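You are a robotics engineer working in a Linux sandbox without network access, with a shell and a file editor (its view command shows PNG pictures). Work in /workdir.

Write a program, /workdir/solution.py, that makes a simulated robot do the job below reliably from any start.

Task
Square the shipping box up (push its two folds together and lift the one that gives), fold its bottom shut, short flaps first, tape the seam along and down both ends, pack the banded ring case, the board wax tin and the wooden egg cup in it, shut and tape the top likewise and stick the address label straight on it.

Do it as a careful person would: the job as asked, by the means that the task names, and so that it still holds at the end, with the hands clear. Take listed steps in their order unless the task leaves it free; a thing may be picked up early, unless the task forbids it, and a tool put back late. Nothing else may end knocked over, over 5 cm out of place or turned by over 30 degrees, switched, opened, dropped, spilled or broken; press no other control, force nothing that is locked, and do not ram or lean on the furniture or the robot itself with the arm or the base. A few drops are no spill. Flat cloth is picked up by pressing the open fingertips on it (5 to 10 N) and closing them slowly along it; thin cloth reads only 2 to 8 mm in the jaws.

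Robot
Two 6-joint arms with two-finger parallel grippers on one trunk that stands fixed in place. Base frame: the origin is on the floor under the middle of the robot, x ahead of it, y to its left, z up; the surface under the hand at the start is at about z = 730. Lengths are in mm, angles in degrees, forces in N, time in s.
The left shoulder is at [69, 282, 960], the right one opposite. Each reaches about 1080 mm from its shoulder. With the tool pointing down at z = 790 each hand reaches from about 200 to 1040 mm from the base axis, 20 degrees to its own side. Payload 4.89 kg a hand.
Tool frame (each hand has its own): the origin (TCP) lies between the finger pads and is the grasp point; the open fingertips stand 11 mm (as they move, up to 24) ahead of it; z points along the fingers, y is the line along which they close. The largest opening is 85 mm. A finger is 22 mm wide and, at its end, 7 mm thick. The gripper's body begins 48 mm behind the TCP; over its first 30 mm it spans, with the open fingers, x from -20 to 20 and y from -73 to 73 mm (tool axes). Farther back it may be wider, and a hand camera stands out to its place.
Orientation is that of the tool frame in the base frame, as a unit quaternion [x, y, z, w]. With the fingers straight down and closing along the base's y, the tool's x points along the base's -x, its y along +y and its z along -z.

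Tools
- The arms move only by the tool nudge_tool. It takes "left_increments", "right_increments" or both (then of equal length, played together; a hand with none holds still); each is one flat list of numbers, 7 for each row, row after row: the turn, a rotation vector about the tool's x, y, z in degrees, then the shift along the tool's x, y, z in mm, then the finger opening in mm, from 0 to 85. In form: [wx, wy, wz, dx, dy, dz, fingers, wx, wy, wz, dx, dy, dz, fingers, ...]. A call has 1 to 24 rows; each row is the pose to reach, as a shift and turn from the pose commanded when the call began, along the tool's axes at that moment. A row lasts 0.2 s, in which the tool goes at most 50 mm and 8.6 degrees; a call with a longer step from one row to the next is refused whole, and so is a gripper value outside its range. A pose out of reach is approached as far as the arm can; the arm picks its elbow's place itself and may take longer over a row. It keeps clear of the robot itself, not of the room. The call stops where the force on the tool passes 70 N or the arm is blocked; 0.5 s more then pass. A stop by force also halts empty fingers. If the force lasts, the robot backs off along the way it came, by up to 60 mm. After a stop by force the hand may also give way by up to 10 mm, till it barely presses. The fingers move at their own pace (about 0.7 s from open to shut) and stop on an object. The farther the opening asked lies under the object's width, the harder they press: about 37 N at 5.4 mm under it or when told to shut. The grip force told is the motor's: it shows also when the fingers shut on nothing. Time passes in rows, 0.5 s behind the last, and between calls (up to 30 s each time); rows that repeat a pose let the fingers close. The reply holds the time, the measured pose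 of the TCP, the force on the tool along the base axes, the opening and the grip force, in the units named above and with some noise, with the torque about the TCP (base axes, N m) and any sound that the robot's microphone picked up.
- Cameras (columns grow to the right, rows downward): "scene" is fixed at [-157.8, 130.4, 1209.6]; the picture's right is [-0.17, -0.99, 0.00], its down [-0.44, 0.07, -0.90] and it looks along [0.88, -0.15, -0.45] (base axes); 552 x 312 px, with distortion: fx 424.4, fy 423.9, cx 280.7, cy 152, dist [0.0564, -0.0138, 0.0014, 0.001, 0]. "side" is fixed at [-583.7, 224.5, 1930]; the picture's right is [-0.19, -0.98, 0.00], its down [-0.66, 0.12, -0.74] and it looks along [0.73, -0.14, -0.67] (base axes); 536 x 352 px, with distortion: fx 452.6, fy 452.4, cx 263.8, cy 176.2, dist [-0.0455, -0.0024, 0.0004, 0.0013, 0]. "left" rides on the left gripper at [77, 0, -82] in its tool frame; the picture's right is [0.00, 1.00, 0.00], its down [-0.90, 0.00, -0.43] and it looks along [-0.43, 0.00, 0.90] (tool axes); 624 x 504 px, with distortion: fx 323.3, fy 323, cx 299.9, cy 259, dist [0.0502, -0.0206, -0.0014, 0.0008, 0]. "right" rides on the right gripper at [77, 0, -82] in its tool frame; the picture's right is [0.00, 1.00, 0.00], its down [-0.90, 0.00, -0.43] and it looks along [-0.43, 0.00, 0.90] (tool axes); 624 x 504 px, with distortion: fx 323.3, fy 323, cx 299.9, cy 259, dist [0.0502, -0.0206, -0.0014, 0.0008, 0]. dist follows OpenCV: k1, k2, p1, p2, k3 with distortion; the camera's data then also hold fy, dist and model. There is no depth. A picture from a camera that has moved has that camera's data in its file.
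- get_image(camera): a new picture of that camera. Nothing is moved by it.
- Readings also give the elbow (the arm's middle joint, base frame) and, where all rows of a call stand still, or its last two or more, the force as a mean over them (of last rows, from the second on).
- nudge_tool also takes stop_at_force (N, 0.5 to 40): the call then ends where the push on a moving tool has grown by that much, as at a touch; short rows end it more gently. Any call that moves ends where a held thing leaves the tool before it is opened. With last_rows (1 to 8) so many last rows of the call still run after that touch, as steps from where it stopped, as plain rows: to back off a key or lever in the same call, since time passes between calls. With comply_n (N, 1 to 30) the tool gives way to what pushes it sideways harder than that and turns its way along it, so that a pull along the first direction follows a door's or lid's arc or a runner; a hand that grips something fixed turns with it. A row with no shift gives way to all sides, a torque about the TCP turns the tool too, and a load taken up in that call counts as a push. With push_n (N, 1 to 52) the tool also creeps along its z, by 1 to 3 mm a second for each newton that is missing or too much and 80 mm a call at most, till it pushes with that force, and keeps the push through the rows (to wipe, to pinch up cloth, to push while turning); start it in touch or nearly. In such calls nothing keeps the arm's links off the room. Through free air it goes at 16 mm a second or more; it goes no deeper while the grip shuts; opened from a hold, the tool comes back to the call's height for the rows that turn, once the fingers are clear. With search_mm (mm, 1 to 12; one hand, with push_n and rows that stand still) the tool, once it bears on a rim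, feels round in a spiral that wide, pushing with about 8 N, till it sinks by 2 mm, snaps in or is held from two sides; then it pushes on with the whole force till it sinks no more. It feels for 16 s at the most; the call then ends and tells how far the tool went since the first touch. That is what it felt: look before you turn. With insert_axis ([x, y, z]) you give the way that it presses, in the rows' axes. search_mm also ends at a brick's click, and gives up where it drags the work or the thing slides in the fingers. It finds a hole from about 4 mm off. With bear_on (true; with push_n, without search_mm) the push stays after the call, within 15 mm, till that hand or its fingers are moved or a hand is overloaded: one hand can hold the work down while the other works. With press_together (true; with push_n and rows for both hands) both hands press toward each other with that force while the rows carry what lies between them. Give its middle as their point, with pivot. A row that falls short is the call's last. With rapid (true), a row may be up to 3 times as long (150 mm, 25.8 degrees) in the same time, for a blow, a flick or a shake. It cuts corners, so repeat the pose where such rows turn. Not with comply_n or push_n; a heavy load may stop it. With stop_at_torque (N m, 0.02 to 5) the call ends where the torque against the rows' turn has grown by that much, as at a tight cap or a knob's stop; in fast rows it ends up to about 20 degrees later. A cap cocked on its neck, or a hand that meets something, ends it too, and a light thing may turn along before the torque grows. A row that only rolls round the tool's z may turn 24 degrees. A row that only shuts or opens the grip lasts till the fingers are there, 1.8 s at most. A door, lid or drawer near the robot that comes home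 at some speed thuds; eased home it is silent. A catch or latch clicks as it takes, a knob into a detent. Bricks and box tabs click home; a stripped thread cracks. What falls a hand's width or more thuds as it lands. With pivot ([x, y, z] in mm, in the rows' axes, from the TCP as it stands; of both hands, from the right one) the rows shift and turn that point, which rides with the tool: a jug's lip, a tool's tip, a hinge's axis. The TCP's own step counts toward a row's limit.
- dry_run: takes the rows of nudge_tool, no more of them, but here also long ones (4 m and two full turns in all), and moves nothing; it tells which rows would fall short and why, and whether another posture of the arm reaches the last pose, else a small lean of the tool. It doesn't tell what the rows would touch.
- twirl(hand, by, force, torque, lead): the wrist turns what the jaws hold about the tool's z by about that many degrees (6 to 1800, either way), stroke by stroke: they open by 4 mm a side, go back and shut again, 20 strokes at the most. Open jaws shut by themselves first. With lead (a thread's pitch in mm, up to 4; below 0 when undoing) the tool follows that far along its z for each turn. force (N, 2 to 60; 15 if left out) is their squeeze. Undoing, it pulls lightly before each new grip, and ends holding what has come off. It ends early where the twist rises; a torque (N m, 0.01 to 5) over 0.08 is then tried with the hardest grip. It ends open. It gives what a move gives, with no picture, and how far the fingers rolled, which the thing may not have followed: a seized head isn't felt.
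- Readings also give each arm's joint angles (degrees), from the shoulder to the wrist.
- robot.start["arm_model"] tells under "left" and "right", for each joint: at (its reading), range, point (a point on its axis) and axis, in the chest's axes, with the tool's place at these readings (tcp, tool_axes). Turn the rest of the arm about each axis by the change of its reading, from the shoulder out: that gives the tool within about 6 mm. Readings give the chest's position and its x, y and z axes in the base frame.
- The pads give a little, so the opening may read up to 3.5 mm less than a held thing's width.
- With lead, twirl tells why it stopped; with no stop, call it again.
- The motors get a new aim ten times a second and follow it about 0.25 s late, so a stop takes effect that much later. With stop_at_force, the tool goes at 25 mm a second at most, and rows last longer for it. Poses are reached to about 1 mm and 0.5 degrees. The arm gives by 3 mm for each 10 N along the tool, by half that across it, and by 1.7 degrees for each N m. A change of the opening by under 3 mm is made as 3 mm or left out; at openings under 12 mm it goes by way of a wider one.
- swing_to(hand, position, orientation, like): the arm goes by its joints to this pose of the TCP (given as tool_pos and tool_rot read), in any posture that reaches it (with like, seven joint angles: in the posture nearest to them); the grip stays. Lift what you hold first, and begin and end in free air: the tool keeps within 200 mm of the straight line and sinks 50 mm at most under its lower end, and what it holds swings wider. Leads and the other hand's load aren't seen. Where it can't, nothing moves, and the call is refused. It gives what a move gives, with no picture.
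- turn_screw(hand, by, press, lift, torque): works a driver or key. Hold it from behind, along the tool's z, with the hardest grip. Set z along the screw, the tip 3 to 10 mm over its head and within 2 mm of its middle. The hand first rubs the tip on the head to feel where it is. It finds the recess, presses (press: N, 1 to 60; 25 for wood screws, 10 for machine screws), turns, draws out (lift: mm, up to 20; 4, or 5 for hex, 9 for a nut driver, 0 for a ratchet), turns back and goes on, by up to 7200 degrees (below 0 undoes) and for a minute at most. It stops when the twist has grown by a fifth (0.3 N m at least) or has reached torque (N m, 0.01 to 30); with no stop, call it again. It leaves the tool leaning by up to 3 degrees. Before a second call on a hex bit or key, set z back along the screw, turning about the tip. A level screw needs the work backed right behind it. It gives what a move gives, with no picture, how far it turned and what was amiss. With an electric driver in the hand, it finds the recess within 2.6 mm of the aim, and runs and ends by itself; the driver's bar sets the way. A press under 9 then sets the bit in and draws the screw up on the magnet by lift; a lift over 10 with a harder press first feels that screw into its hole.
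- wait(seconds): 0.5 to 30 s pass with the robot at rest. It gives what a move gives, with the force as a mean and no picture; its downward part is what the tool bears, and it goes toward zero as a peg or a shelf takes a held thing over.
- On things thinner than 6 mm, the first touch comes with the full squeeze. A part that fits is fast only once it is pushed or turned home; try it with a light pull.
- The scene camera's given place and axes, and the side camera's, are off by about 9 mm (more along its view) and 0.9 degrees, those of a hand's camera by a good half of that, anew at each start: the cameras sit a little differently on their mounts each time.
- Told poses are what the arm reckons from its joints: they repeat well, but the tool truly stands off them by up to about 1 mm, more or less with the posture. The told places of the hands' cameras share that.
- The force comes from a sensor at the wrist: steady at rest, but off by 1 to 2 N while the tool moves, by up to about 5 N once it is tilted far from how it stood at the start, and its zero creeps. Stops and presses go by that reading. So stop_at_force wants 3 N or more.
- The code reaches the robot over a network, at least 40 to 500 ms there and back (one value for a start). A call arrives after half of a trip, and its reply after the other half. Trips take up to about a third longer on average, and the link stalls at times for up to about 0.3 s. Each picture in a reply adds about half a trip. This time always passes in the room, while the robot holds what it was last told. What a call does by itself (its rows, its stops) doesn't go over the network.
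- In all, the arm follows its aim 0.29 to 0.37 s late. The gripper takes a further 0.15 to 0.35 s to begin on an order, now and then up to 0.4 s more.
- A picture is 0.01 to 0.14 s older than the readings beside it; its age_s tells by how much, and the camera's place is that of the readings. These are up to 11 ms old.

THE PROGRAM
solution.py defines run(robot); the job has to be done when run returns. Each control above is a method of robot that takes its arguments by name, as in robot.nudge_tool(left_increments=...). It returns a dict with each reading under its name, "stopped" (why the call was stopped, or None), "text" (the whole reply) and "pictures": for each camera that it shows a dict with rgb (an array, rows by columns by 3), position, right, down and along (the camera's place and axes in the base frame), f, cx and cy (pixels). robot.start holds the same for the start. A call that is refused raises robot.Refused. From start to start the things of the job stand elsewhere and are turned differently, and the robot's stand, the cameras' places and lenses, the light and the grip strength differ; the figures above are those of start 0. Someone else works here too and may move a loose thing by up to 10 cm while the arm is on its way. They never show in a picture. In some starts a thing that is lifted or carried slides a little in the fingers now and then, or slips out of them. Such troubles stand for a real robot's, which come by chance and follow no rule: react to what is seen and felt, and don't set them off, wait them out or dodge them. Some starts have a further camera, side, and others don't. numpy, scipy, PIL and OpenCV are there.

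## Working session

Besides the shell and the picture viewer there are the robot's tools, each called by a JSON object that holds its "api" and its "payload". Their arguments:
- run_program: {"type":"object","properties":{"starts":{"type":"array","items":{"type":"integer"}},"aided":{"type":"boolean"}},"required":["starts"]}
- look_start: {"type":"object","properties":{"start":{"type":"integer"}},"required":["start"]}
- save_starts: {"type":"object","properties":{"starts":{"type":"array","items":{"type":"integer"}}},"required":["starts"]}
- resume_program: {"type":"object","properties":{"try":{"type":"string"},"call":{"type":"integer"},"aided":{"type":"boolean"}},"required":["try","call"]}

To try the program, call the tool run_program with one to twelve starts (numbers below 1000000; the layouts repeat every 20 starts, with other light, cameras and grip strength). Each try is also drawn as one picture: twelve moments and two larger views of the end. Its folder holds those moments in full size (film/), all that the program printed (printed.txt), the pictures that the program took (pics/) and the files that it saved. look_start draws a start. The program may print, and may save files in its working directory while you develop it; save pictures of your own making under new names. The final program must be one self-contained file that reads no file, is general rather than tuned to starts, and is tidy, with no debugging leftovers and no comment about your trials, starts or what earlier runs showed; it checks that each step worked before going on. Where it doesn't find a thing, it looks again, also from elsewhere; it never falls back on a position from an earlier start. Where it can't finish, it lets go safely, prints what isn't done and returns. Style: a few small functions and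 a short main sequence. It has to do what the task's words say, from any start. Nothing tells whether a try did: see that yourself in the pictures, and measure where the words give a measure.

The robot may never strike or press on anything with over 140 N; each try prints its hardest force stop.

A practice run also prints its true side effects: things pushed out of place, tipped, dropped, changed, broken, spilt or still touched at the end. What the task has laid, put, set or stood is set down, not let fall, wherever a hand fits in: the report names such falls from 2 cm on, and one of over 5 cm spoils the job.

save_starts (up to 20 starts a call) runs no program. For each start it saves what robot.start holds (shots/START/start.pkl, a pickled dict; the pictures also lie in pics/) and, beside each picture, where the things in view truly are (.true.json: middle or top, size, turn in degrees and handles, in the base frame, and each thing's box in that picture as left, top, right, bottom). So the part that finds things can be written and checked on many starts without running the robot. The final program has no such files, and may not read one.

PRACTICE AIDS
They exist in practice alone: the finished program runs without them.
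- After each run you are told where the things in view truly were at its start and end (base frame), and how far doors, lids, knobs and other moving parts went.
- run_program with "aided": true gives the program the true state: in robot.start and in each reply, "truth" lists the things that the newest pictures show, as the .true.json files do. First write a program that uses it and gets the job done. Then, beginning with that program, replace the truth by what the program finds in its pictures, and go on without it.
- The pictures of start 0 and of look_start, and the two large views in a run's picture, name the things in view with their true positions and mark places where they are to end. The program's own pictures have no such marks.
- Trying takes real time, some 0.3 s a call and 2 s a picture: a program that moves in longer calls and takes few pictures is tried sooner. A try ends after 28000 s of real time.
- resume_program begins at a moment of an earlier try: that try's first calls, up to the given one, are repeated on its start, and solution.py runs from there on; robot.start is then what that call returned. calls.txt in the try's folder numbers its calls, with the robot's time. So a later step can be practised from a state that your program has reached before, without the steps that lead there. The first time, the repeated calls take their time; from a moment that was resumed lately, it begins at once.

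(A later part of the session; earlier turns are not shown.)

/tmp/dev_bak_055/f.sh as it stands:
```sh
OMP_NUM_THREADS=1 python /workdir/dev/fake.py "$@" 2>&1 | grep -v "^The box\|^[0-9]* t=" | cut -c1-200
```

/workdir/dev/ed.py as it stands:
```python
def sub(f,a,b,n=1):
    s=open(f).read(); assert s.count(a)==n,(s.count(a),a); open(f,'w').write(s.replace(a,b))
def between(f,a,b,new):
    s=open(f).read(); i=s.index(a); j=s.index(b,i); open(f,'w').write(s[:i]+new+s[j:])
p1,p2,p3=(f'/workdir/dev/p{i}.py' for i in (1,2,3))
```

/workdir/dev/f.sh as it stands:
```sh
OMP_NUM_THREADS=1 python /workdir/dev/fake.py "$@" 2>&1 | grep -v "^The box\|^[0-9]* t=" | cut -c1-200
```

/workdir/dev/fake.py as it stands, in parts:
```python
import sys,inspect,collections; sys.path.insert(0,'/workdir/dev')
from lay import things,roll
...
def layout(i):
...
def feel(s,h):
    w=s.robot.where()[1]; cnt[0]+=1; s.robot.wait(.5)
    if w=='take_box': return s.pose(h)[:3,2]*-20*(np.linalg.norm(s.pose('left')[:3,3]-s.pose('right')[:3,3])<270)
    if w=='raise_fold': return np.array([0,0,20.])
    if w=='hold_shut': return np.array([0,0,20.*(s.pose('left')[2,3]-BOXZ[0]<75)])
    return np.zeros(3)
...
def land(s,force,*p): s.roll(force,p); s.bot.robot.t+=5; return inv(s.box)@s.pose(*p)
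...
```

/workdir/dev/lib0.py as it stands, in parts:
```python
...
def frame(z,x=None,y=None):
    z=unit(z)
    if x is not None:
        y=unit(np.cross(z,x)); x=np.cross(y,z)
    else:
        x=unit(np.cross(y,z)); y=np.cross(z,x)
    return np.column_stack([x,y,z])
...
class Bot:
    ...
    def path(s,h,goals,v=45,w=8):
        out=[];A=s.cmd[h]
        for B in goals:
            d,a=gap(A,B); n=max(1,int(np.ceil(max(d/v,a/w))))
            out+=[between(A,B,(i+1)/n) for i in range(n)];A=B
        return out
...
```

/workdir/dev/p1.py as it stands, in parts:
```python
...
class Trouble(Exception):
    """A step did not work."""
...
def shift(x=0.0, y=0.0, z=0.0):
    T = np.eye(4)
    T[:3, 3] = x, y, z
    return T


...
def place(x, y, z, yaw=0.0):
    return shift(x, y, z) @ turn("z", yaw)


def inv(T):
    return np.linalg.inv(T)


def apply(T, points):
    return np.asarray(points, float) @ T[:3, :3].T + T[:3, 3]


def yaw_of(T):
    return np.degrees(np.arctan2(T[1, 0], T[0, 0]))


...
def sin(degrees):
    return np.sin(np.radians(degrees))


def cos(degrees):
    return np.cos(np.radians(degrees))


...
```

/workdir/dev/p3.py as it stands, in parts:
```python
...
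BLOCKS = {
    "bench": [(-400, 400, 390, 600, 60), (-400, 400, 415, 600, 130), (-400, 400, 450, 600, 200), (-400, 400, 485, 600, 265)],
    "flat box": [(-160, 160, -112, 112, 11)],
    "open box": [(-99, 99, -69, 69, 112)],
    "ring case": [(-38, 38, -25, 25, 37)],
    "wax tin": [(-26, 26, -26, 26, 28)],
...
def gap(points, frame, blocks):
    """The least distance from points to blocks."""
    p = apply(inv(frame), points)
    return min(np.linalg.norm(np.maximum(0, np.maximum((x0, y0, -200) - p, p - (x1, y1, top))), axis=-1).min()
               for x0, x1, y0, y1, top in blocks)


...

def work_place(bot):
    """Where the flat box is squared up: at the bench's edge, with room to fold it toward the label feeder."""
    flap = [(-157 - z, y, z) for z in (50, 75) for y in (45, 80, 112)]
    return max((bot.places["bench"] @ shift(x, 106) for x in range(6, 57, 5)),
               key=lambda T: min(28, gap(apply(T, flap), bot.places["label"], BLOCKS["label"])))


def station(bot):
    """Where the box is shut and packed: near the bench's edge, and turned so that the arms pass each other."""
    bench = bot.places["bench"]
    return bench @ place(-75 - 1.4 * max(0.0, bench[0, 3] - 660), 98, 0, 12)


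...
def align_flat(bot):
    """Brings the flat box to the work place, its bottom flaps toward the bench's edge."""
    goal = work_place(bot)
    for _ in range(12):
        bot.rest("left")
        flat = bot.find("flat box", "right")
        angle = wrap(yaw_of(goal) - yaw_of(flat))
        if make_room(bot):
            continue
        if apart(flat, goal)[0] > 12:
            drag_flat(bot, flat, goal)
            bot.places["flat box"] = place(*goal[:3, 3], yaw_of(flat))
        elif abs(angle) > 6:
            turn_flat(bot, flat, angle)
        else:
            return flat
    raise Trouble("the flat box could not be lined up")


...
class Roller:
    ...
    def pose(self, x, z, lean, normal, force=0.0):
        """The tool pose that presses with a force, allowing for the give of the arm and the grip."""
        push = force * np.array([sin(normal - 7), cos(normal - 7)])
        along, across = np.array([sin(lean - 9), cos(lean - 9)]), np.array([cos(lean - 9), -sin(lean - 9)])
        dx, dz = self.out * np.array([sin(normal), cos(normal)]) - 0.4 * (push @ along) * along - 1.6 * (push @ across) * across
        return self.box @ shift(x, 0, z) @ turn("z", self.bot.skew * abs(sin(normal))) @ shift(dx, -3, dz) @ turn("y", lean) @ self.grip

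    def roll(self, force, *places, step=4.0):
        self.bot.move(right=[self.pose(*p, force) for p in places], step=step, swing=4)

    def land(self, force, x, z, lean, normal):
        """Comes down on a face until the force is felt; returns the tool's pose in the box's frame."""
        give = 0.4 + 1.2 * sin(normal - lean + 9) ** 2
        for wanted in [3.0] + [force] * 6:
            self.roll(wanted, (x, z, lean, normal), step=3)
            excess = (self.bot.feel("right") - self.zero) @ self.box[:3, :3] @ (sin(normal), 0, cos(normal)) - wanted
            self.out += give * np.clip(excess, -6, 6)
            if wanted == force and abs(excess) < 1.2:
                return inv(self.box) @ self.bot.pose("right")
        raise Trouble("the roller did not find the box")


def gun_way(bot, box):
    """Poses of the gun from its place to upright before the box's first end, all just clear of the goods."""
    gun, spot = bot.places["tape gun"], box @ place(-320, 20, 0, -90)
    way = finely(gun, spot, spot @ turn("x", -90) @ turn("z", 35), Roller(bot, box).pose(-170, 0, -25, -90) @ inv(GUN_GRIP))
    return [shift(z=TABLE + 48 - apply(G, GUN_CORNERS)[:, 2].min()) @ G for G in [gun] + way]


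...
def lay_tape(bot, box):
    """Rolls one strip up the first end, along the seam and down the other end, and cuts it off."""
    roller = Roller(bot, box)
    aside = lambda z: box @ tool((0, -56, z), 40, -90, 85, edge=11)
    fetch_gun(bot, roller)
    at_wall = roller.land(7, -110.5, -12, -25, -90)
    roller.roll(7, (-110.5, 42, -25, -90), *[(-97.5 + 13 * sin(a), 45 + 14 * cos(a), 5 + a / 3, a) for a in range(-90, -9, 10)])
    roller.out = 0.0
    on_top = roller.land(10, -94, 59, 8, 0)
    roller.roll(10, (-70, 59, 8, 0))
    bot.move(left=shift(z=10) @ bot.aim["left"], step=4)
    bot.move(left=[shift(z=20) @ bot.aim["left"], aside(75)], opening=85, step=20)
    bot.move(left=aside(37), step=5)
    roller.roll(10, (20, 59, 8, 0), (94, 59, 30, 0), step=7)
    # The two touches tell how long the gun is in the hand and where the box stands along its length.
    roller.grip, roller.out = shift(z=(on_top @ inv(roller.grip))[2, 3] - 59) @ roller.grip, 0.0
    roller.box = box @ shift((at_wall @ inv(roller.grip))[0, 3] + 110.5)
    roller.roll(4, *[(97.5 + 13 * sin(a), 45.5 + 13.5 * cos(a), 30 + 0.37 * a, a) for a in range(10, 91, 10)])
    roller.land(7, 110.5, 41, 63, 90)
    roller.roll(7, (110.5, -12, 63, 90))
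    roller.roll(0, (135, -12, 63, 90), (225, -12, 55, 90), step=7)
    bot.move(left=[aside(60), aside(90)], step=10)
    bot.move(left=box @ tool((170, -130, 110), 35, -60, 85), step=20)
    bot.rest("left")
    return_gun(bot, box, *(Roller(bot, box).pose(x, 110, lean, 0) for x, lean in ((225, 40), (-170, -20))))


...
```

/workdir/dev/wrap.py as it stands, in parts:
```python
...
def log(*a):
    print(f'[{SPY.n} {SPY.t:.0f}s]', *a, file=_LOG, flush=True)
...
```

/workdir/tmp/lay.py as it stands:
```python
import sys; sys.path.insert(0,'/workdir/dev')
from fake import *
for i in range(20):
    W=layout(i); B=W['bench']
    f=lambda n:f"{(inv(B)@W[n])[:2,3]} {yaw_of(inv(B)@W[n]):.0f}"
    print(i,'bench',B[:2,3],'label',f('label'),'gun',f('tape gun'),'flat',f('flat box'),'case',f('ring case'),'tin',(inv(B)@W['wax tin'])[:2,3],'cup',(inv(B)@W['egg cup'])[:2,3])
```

```bash
cd /workdir; cat > tmp/l1.py <<'E'
import glob,re,sys,numpy as np
for d in sorted(sum((glob.glob(f'/workdir/runs/{r}*') for r in sys.argv[1:]),[])):
    rows=[]; yaw=147; last=0
    for l in open(d+'/log.txt'):
        if m:=re.search(r'match shut box \S+ \[[^\]]*\] (\S+)',l): yaw=float(m[1])
        if m:=re.search(r'\[(\d+) \d+s\]\s+feel right \[([^\]]*)\] (fetch_gun|land)',l):
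            F=np.array(m[2].split(),float); n=int(m[1]); x=np.array([np.cos(np.radians(yaw)),np.sin(np.radians(yaw)),0])
            if m[3]=='fetch_gun': zero=F; cur=[]; last=0; z0=F@x
            else:
                if n-last>2: cur.append([])
                last=n; k=len(cur); cur[-1].append((F-zero)@(-x if k==1 else [0,0,1] if k==2 else x))
        if '< taped' in l: rows.append(f'z{z0:.1f} '+' | '.join(' '.join(f'{v:.1f}' for v in c) for c in cur)+(' BAD' if 'False' in l else ''))
    print(d.split('_start')[1].ljust(4),'   ##  '.join(r.ljust(52) for r in rows))
E
python tmp/l1.py 060 062 065
```

```text
12   z-1.1 2.4 6.5 | -0.2 8.3 8.3 9.9 | 3.2 6.3             ##  z-1.2 0.9 7.1 | -0.9 7.3 9.3 | 1.3 7.0              
13   
14   z-0.3 2.0 6.0 | 3.1 8.7 8.6 8.6 10.4 | 3.1 5.9         ##  z0.1 3.0 6.3 | -1.0 8.1 9.9 | 3.2 5.8               
17   z0.7 0.7 6.4 | 0.2 3.9 8.3 10.3 | 3.3 6.8              ##  z0.8 2.2 7.5 | 0.1 6.2 8.3 10.2 | 1.9 6.6           
19   z0.9 0.8 6.7 | 1.0 7.1 9.1 | 1.6 6.2                   ##  z1.9 1.6 6.3 | 0.5 8.6 8.5 10.4 | -0.0 5.9          
4    z0.4 1.6 6.4 | 0.0 8.5 10.7 | 4.6 6.3                  ##  z-0.0 1.3 6.8 | 0.1 7.3 9.4 | 4.5 6.2               
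9    z-2.2 0.6 7.4 | -1.0 6.3 10.7 | 4.9 7.0                ##  z-2.8 2.0 6.4 | -0.9 6.5 8.6 10.6 | 4.0 6.5         
100  z-0.8 2.1 6.9 | 0.3 8.3 9.9 | 3.8 5.8                  ##  z-1.1 2.8 6.9 | -1.0 7.5 9.4 | 3.6 6.5              
101  z-0.8 2.7 7.1 | 0.3 7.5 9.3 | 3.6 6.4                  ##  z-0.8 4.0 5.2 6.6 | 0.0 6.8 10.7 | 4.4 5.7 7.2      
102  z-1.2 2.8 6.4 | 3.2 6.4 10.5 | 3.7 6.2                 ##  z-0.9 2.9 6.5 | 5.7 8.9 | 4.0 6.7                   
104  z-0.3 1.8 6.1 | 4.1 8.2 10.0 | -0.7 5.6 6.7            ##  z-0.2 2.7 6.3 | -0.7 9.9 | -0.8 5.2 5.8             
110  z-1.3 4.3 6.3 | 2.9 8.6 9.8 | 4.9 6.4                  ##  z-1.6 2.6 6.2 | -1.4 6.9 9.1 | 2.4 6.5              
111  z0.7 2.9 6.0 | 4.0 9.6 | 2.3 7.0                       ##  z0.6 0.7 7.4 | -0.2 7.3 9.5 | 2.3 5.8 6.9           
113  z-1.7 0.5 5.0 7.4 | 0.9 6.4 9.0 | 3.2 6.4              ##  z-1.9 0.0 5.4 6.9 | -0.1 6.5 10.6 | 3.1 7.0         
115  z-2.5 4.0 6.0 | 6.2 7.8 9.9 | 0.8 5.7 7.3              ##  z-1.7 3.8 6.8 | 2.1 8.1 10.3 | 0.6 6.0              
116  z0.9 3.2 5.9 | 0.6 9.2 | 0.1 5.4 6.8                   ##  z0.7 2.4 6.5 | 3.3 9.3 | 1.3 4.7 6.1                
118  z-0.5 1.7 6.2 | 5.9 8.4 10.4 | 3.3 6.1                 ##  z-0.6 2.9 5.6 7.4 | -0.2 7.6 9.6 | 0.6 5.7 7.1      
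123  z-0.7 2.6 5.7 6.6 | 3.6 8.8 | 5.2 5.1 7.0              ##  z-1.1 2.4 5.7 6.7 | -0.7 9.2 | 4.9 5.4 6.9          
125  z-0.2 2.5 6.2 | 7.2 9.1 | 3.0 5.8                      ##  z0.4 2.1 6.1 | 3.0 8.6 8.5 10.4 | 1.4 7.0           
126  z-1.2 2.5 5.9 | 4.0 7.9 9.8 | 5.9 5.6 6.8              ##  z-1.2 1.6 6.5 | -0.3 7.8 9.7 | 3.9 6.3              
127  z1.3 2.7 5.6 8.0 | -0.1 7.5 9.3 | 6.5 6.3              ##  z0.9 2.9 6.0 | 4.9 8.4 8.4 10.2 | 4.8 6.5           
128  z1.1 2.6 6.4 | 0.5 8.2 8.2 9.6 | 3.5 5.7 7.0           ##  z1.5 2.0 6.4 | 1.8 8.7 8.8 10.3 | 1.5 5.8           
129  z-2.2 3.0 7.2 | -0.4 7.4 9.4 | 4.3 6.6                 ##  z-1.9 4.0 6.4 | -0.4 7.6 7.6 9.8 | 3.3 6.0          
131  z-3.0 2.5 6.3 | 0.6 8.6 8.6 10.6 | 6.9 7.2 BAD         ##  z-3.0 2.2 6.6 | 2.7 7.0 9.1 | 7.4 7.3 BAD              ##  z-2.8 3.6 6.6 | 3.7 8.0 9.9 | 6.7 6.1 BAD           
138  z-0.1 1.7 6.4 | 0.1 8.5 8.4 10.3 | 3.1 5.2 6.7         ##  z-1.0 1.2 6.0 | 1.2 8.2 10.2 | 2.6 6.6              
```

```bash
cd /workdir; python - <<'E'
import sys; sys.path.insert(0,'/workdir/dev')
from ed import *
between(p3,'def work_place','def station','''def work_place(bot):
    """Where the flat box is squared up: at the bench's edge, with room to turn it and to fold it toward the feeder."""
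    flap = [(-157 - z, y, z) for z in (50, 75) for y in (45, 80, 112)]
    spots = [bot.places["bench"] @ place(x, 8, 0, yaw) @ shift(105, 98) for yaw in (0, -5, -10) for x in range(-99, -50, 5)]
    return max(spots, key=lambda T: min(25, gap(apply(T, flap), bot.places["label"], BLOCKS["label"]),
                                        gap(T[:3, 3], bot.places["tape gun"], BLOCKS["tape gun"]) - 185))


''')
between(p3,'    def land(self','def gun_way','''    def land(self, force, x, z, lean, normal, doubt=0.0):
        """Comes down on a face until the force is felt; returns the tool's pose in the box's frame.

        It does not give way to an excess of up to `doubt`, by which the sensor may err in a tilted hand.
        """
        give = 0.4 + 1.2 * sin(normal - lean + 9) ** 2
        for wanted in [3.0] + [force] * 6:
            self.roll(wanted, (x, z, lean, normal), step=3)
            excess = (self.bot.feel("right") - self.zero) @ self.box[:3, :3] @ (sin(normal), 0, cos(normal)) - wanted
            excess -= np.clip(excess, 0, doubt)
            self.out += give * np.clip(excess, -6, 6)
            if wanted == force and abs(excess) < 1.2:
                return inv(self.box) @ self.bot.pose("right")
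        raise Trouble("the roller did not find the box")


''')
sub(p3,'roller.land(7, 110.5, 41, 63, 90)','roller.land(7, 110.5, 41, 63, 90, doubt=5)')
sub(p3,'elif abs(angle) > 6:','elif abs(angle) > 5:')
E
cat > tmp/g1.py <<'E'
import sys; sys.argv=['x']; __name__='x'
exec(open('/workdir/dev/fake.py').read())
class b: pass
for i in range(20):
    b.places=layout(i); W=work_place(b); flap = [(-157 - z, y, z) for z in (50, 75) for y in (45, 80, 112)]; B=inv(b.places['bench'])@W
    print(i,B[:2,3],round(yaw_of(B)),gap(apply(W, flap), b.places["label"], BLOCKS["label"]).round(),(gap(W[:3,3],b.places['tape gun'],BLOCKS['tape gun'])-185).round(),end='; ')
E
python tmp/g1.py; sh dev/f.sh 11 18; grep "=====" runs/065_start131/log.txt; sed -n 4p runs/065_start131/states.txt | cut -c1-10
```

```text
0 [  6. 106.] 0 104.0 60.0; 1 [  6. 106.] 0 35.0 60.0; 2 [  6. 106.] 0 96.0 60.0; 3 [  6. 106.] 0 47.0 60.0; 4 [  6. 106.] 0 41.0 67.0; 5 [  6. 106.] 0 39.0 60.0; 6 [  6. 106.] 0 47.0 60.0; 7 [  6. 106.] 0 84.0 71.0; 8 [  6. 106.] 0 47.0 73.0; 9 [  6. 106.] 0 86.0 60.0; 10 [  6. 106.] 0 38.0 76.0; 11 [ 51. 106.] 0 27.0 37.0; 12 [  6. 106.] 0 41.0 56.0; 13 [  6. 106.] 0 92.0 77.0; 14 [  6. 106.] 0 47.0 60.0; 15 [  6. 106.] 0 56.0 32.0; 16 [  6. 106.] 0 74.0 73.0; 17 [  6. 106.] 0 80.0 60.0; 18 [31. 86.] -10 9.0 13.0; 19 [  6. 106.] 0 63.0 60.0; Stopped: the flat box could not be lined up. Not done: square the box up, stand it bottom up, shut and tape its bottom, turn it upright, pack the goods, shut and tape its top, stick the label on.
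multiprocessing.pool.RemoteTraceback: 
"""
Traceback (most recent call last):
  File "/workdir/dev/fake.py", line 101, in one
    WORLD=W or layout(i); FAKE=Fake(dict(WORLD)); EV=[]; run(FAKE)
                                                         ~~~^^^^^^
  File "<string>", line 1272, in run
  File "<string>", line 1188, in seal
  File "<string>", line 1149, in lay_tape
TypeError: land() got an unexpected keyword argument 'doubt'
"""

The above exception was the direct cause of the following exception:

Traceback (most recent call last):
  File "/workdir/dev/fake.py", line 106, in <module>
    with Pool(2) as p: logs=p.map(one,ids,1)
                            ~~~~~^^^^^^^^^^^
TypeError: land() got an unexpected keyword argument 'doubt'
[0 0s] ===== 0 find the things
[30 52s] ===== 1 square the box up
[120 278s] ===== 2 stand it bottom up
[159 360s] ===== 3 shut and tape its bottom
3 159 gASV
```

```bash
cd /workdir; cat dev/fake.py; cat dev/f.sh; cat dev/build.py
```

```text
import sys,inspect,collections; sys.path.insert(0,'/workdir/dev')
from lay import things,roll
exec(''.join(open(f'/workdir/dev/p{i}.py').read() for i in (1,2,3)))
np.set_printoptions(precision=0,suppress=True,linewidth=220)
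GUN={8:(979,-175,55),18:(886,-242,58),11:(944,-281,55),13:(911,-252,52),12:(925,-213,51),10:(1088,-213,56),16:(1050,-246,55),4:(970,-322,50),7:(1014,-206,56)}
def layout(i):
    if i>=100:
        W=layout(i%100); D=shift(*np.array({1:(488,-275),2:(559,-345),3:(700,-204),4:(630,-133)}[i//100])-W['bench'][:2,3]); return {k:D@T for k,T in W.items()}
    d=things(i); W={}; W['bench']=place(*roll(i),-45)@shift(309,-544)
    for n,m in {'flat box':'shipping box','ring case':'banded ring case','wax tin':'board wax tin','egg cup':'wooden egg cup','label':'address label','tape gun':'red tape gun'}.items():
        if m in d: T=place(*d[m]['centre'][:2],730,d[m]['yaw'])
        elif n=='tape gun' and i in GUN: T=place(*GUN[i][:2],730,GUN[i][2])
        else: T=W['bench']@{'tape gun':place(280,235,0,100),'ring case':place(260,60,0,30),'wax tin':place(-300,80,0),'egg cup':place(-350,150,0),'label':place(-280,330,0,90)}[n]
        W[n]=T@shift(65) if n=='flat box' else T@turn('z',90) if n=='label' and m in d else place(*T[:3,3],yaw_of(W['bench'])) if n in('wax tin','egg cup') else T
    return W
def chain(h,T):
    q=joints(h,T); A=shift(60,-420,960)@turn('z',q[0])@turn('y',q[1]); B=A@shift(z=425)@turn('y',q[2]); C=B@shift(0,0,392); D=C@shift(0,134,0)
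    P=np.array([apply(A,(0,160,0)),apply(B,(0,160,0)),apply(B,(0,-20,0)),apply(C,(0,-20,0)),D[:3,3]])*([1,-1,1] if h=='left' else 1)
    P=np.vstack([P,apply(T,[(0,0,-242),(0,0,-125)])])
    return np.vstack([np.linspace(a,b,n) for a,b,n in zip(P,P[1:],(10,4,10,4,3,4))])
TRUE=dict(BLOCKS,bench=[(-240,240,390,600,60),(-240,240,415,600,130),(-240,240,450,600,200),(-240,240,485,600,265),(-355,-263,498,590,250)])
def caps(h,T):
    q=joints(h,T); A=shift(60,-420,960)@turn('z',q[0])@turn('y',q[1]); B=A@shift(z=425)@turn('y',q[2]); C=B@shift(0,0,392)
    m=np.array([1,-1,1] if h=='left' else [1,1,1]); f=lambda M,p:apply(M,p)*m
    L=[(f(A,(0,138,0)),f(A,(0,138,400)),46,16),(f(B,(0,27,0)),f(B,(0,165,0)),73,6),(f(B,(0,7,10)),f(B,(0,7,390)),40,16),(f(C,(0,-20,0)),f(C,(0,127,0)),45,6),
      (f(C,(0,134,0)),apply(T,(0,0,-242)),42,5),(apply(T,(0,0,-262)),apply(T,(0,0,-130)),40,6),(apply(T,(0,0,-130)),apply(T,(0,0,-50)),42,4),(apply(T,(77,-20,-90)),apply(T,(77,20,-90)),22,2)]
    return np.vstack([np.linspace(a,b,n) for a,b,r,n in L]),np.concatenate([[r]*n for a,b,r,n in L])
def armgap(L,R):
    (A,a),(B,b)=caps('left',L),caps('right',R); return (np.linalg.norm(A[:,None]-B,axis=-1)-a[:,None]-b).min()
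class Fake:
    class Refused(Exception): pass
    def __init__(s,W):
        s.T={'left':tool((675,328,1057),0,180,85),'right':tool((624,-205,992),0,180,85)}; s.g={'left':85,'right':85}; s.W=W; s.start=s.rep(); s.log={}; s.t=0; s.n=0; s.bot=None
    def rep(s,stop=None):
        r={'stopped':stop,'pictures':{}}
        for h in HANDS: r.update({h+'_tool_pos':s.T[h][:3,3],h+'_tool_rot':Rotation.from_matrix(s.T[h][:3,:3]).as_quat(),h+'_gripper_width':max(s.g[h],23 if 'take_gun' in s.where() and s.g[h]==0 else 0)+(2.5 if s.g[h] in(46,52,42,72) else 0),h+'_wrist_force':[0,0,0]})
        return r
    def where(s): return [f.function for f in inspect.stack(0) if f.function not in ('rep','where','nudge_tool','play','move','run','<module>','<lambda>','one','note')]
    def wait(s,seconds): s.t+=1.2; s.n+=1; return s.rep()
    def note(s,w,k,v,extra=''):
        key=(w,k)
        if key not in s.log or v<s.log[key][0]: s.log[key]=(v,extra)
    def nudge_tool(s,stop_at_force=None,**kw):
        R={k[:-11]:np.reshape(v,(-1,7)) for k,v in kw.items()}; base=dict(s.T); n=len(next(iter(R.values()))); s.t+=n*.2+.9; s.n+=1
        w=s.where(); tag='/'.join(x for x in w[:3][::-1])
        for i in range(n):
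            for h,r in R.items():
                T=base[h]@mount(np.r_[r[i,3:6],r[i,:3]]); d,a=apart(T,s.T[h]); assert d<50 and a<8.6,(d,a,w)
                jump=np.abs(joints(h,T)-joints(h,s.T[h])).max(); s.note(tag,'jump'+h[0],-jump)
                s.T[h]=T; s.g[h]=r[i,6]; s.note(tag,'ik'+h[0],margin(h,T),joints(h,T))
                H=hull(T,s.g[h]); C=chain(h,T); s.note(tag,'tab'+h[0],min(H[:,2].min()+5,C[:,2].min()-45)-730)
                for nme,P in (s.bot.places if s.bot and 'label' in s.bot.places else s.W).items():
                    if nme in BLOCKS and nme not in('flat box','open box'): s.note(tag,nme+h[0],min(gap(H,P,TRUE[nme]),gap(C,P,TRUE[nme])-45))
                P_,r_=caps(h,T); s.note(tag,'shoulder'+h[0],(np.linalg.norm(P_-[69,-282 if h=='left' else 282,960],axis=1)-r_).min()-111)
                s.note(tag,'trunk'+h[0],gap(C[14:],np.eye(4),[(-300,190,-600,600,800)])-45)
            s.note(tag,'arms',armgap(s.T['left'],s.T['right']))
            if stop_at_force and ((w[0]=='overfold' and i==n-3) or (w[0]=='fold_long_flaps' and i==n//2)): return s.rep('force')
        return s.rep()
calibrate=lambda s:None
Bot.shot=lambda s,h:None
Arms.holds=lambda *a:True
_taped=taped
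class FS:
    glare=9
    def colours(s,F,xs,ys): return np.dstack([np.abs(ys)[:,None]+0*xs<20]+[0*xs+0*ys[:,None]]*2)*1.,None
Bot.shot=lambda s,h:FS()
def match(name,shots,guess,reach,skew=0):
    if name=='label' and reach==20: return guess,0
    if name in WORLD and (name=='flat box' or name not in FAKE.bot.places): return WORLD[name],.8
    return guess,.8-(0.01*abs(guess[2,3]-795) if name=='lying box' else 0)
_init=Bot.__init__
def init(s,r): _init(s,r); r.bot=s
Bot.__init__=init
cnt=[0]
def feel(s,h):
    w=s.robot.where()[1]; cnt[0]+=1; s.robot.wait(.5)
    if w=='take_box': return s.pose(h)[:3,2]*-20*(np.linalg.norm(s.pose('left')[:3,3]-s.pose('right')[:3,3])<270)
    if w=='raise_fold': return np.array([0,0,20.])
    if w=='hold_shut': return np.array([0,0,20.*(s.pose('left')[2,3]-BOXZ[0]<75)])
    return np.zeros(3)
Arms.feel=feel
BOXZ=[0]; _fl=fold_long_flaps
def fold_long_flaps_(bot,box): BOXZ[0]=box[2,3]; _fl(bot,box)
fold_long_flaps=fold_long_flaps_
def land(s,force,*p): s.roll(force,p); s.bot.robot.t+=5; return inv(s.box)@s.pose(*p)
Roller.land=land
_tg=take_gun
def take_gun(b):
    EV.append(f"gun{margin('right',b.places['tape gun']@GUN_GRIP):.0f}"); _tg(b)
_d,_t,_p=drag_flat,turn_flat,park
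def drag_flat(b,f,g): _d(b,f,g); WORLD['flat box']=place(*g[:3,3],yaw_of(f)); EV.append('drag')
def turn_flat(b,f,a):
    mv=b.move; first=[]
    def m(**k):
        mv(**k); first.append(np.degrees(np.arctan2(*(b.aim['right']-b.aim['left'])[1::-1,3])))
    b.move=m; _t(b,f,a); del b.move; WORLD['flat box']=f@turn('z',first[-1]-first[1]); EV.append(f'turn{first[-1]-first[1]:.0f}')
def park(b,n):
    g=best_grip(b,n,False); _p(b,n); EV.append(f"{n[-3:]}:{g[1][0]}{g[0]:.0f}/{g[4]}>{(inv(b.places['bench'])@b.places[n])[:2,3]}")
def one(i,W=None):
    global WORLD,FAKE,EV
    WORLD=W or layout(i); FAKE=Fake(dict(WORLD)); EV=[]; run(FAKE)
    print(i,f't={FAKE.t:.0f} calls={FAKE.n}',*EV); return FAKE.log
if __name__=='__main__':
    from multiprocessing import Pool
    ids=[int(a) for a in sys.argv[1:]] or range(20)
    with Pool(2) as p: logs=p.map(one,ids,1)
    bad=collections.defaultdict(list)
    for i,L in zip(ids,logs):
        for (w,k),(v,e) in L.items():
            lim={'ik':0,'ju':-25,'ta':3,'ar':15,'tr':20}.get(k[:2],6) if not k.startswith('tape') else 6
            if v<lim and not(k[:4] in('tape','labe') and any(x in w for x in('_gun','peel'))) and not(k[:3] in('rin','wax','egg') and any(x in w for x in('pick','put'))): bad[w,k].append((v,i,e))
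    for (w,k),v in bad.items():
        m=min(v,key=lambda x:x[0]); print(f'{w:50s}{k:11s} n={len(v)} worst {m[0]:.0f} @{m[1]} {m[2]}',[x[1] for x in v][:8])
OMP_NUM_THREADS=1 python /workdir/dev/fake.py "$@" 2>&1 | grep -v "^The box\|^[0-9]* t=" | cut -c1-200
"""build.py [plain] | [last N] [from RUN STEP] [extra FILE]"""
import sys,glob,re
a=sys.argv[1:]; src=''.join(open(f'/workdir/dev/p{i}.py').read()+'\n'*(i<3 and not open(f'/workdir/dev/p{i}.py').read().endswith('\n\n\n')) for i in (1,2,3))
if 'plain' not in a:
    first,state,call=0,'',0; last=int(a[a.index('last')+1])+1 if 'last' in a else None
    if 'from' in a:
        run,first=a[a.index('from')+1],int(a[a.index('from')+2]); d=glob.glob(f'/workdir/runs/{run}*')[0]
        for l in open(glob.glob(d+'/**/states.txt',recursive=True)[0]):
            k,n,s=l.split()
            if int(k)==first: state,call=s,int(n)
        print('resume',d.split('/')[-1],call)
    if 'at' in a:
        import pickle,base64
        d=glob.glob(f"/workdir/runs/{a[a.index('at')+1]}*")[0]; K=pickle.load(open(d+'/shots.pkl','rb')); k=K[int(a[a.index('at')+2])]
        call=k['n']; state=base64.b64encode(pickle.dumps(dict(places=k['places'],offsets=k['alloffsets'] if 'alloffsets' in k else {x['hand']:x['offsets'] for x in K}))).decode(); print('resume',d.split('/')[-1],call)
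    if 'extra' in a: src+='\n'+open(a[a.index('extra')+1]).read()
    names=[n for n in open('/workdir/dev/trace.txt').read().split() if re.search(rf'^def {n.rstrip("!")}\(',src,re.M)]
    src+=f'\nFIRST,LAST,BASECALL,STATE,TRACE={first},{last},{call},{state!r},{names}\n'+open('/workdir/dev/wrap.py').read()
compile(src,'solution.py','exec'); open('/workdir/solution.py','w').write(src)
```

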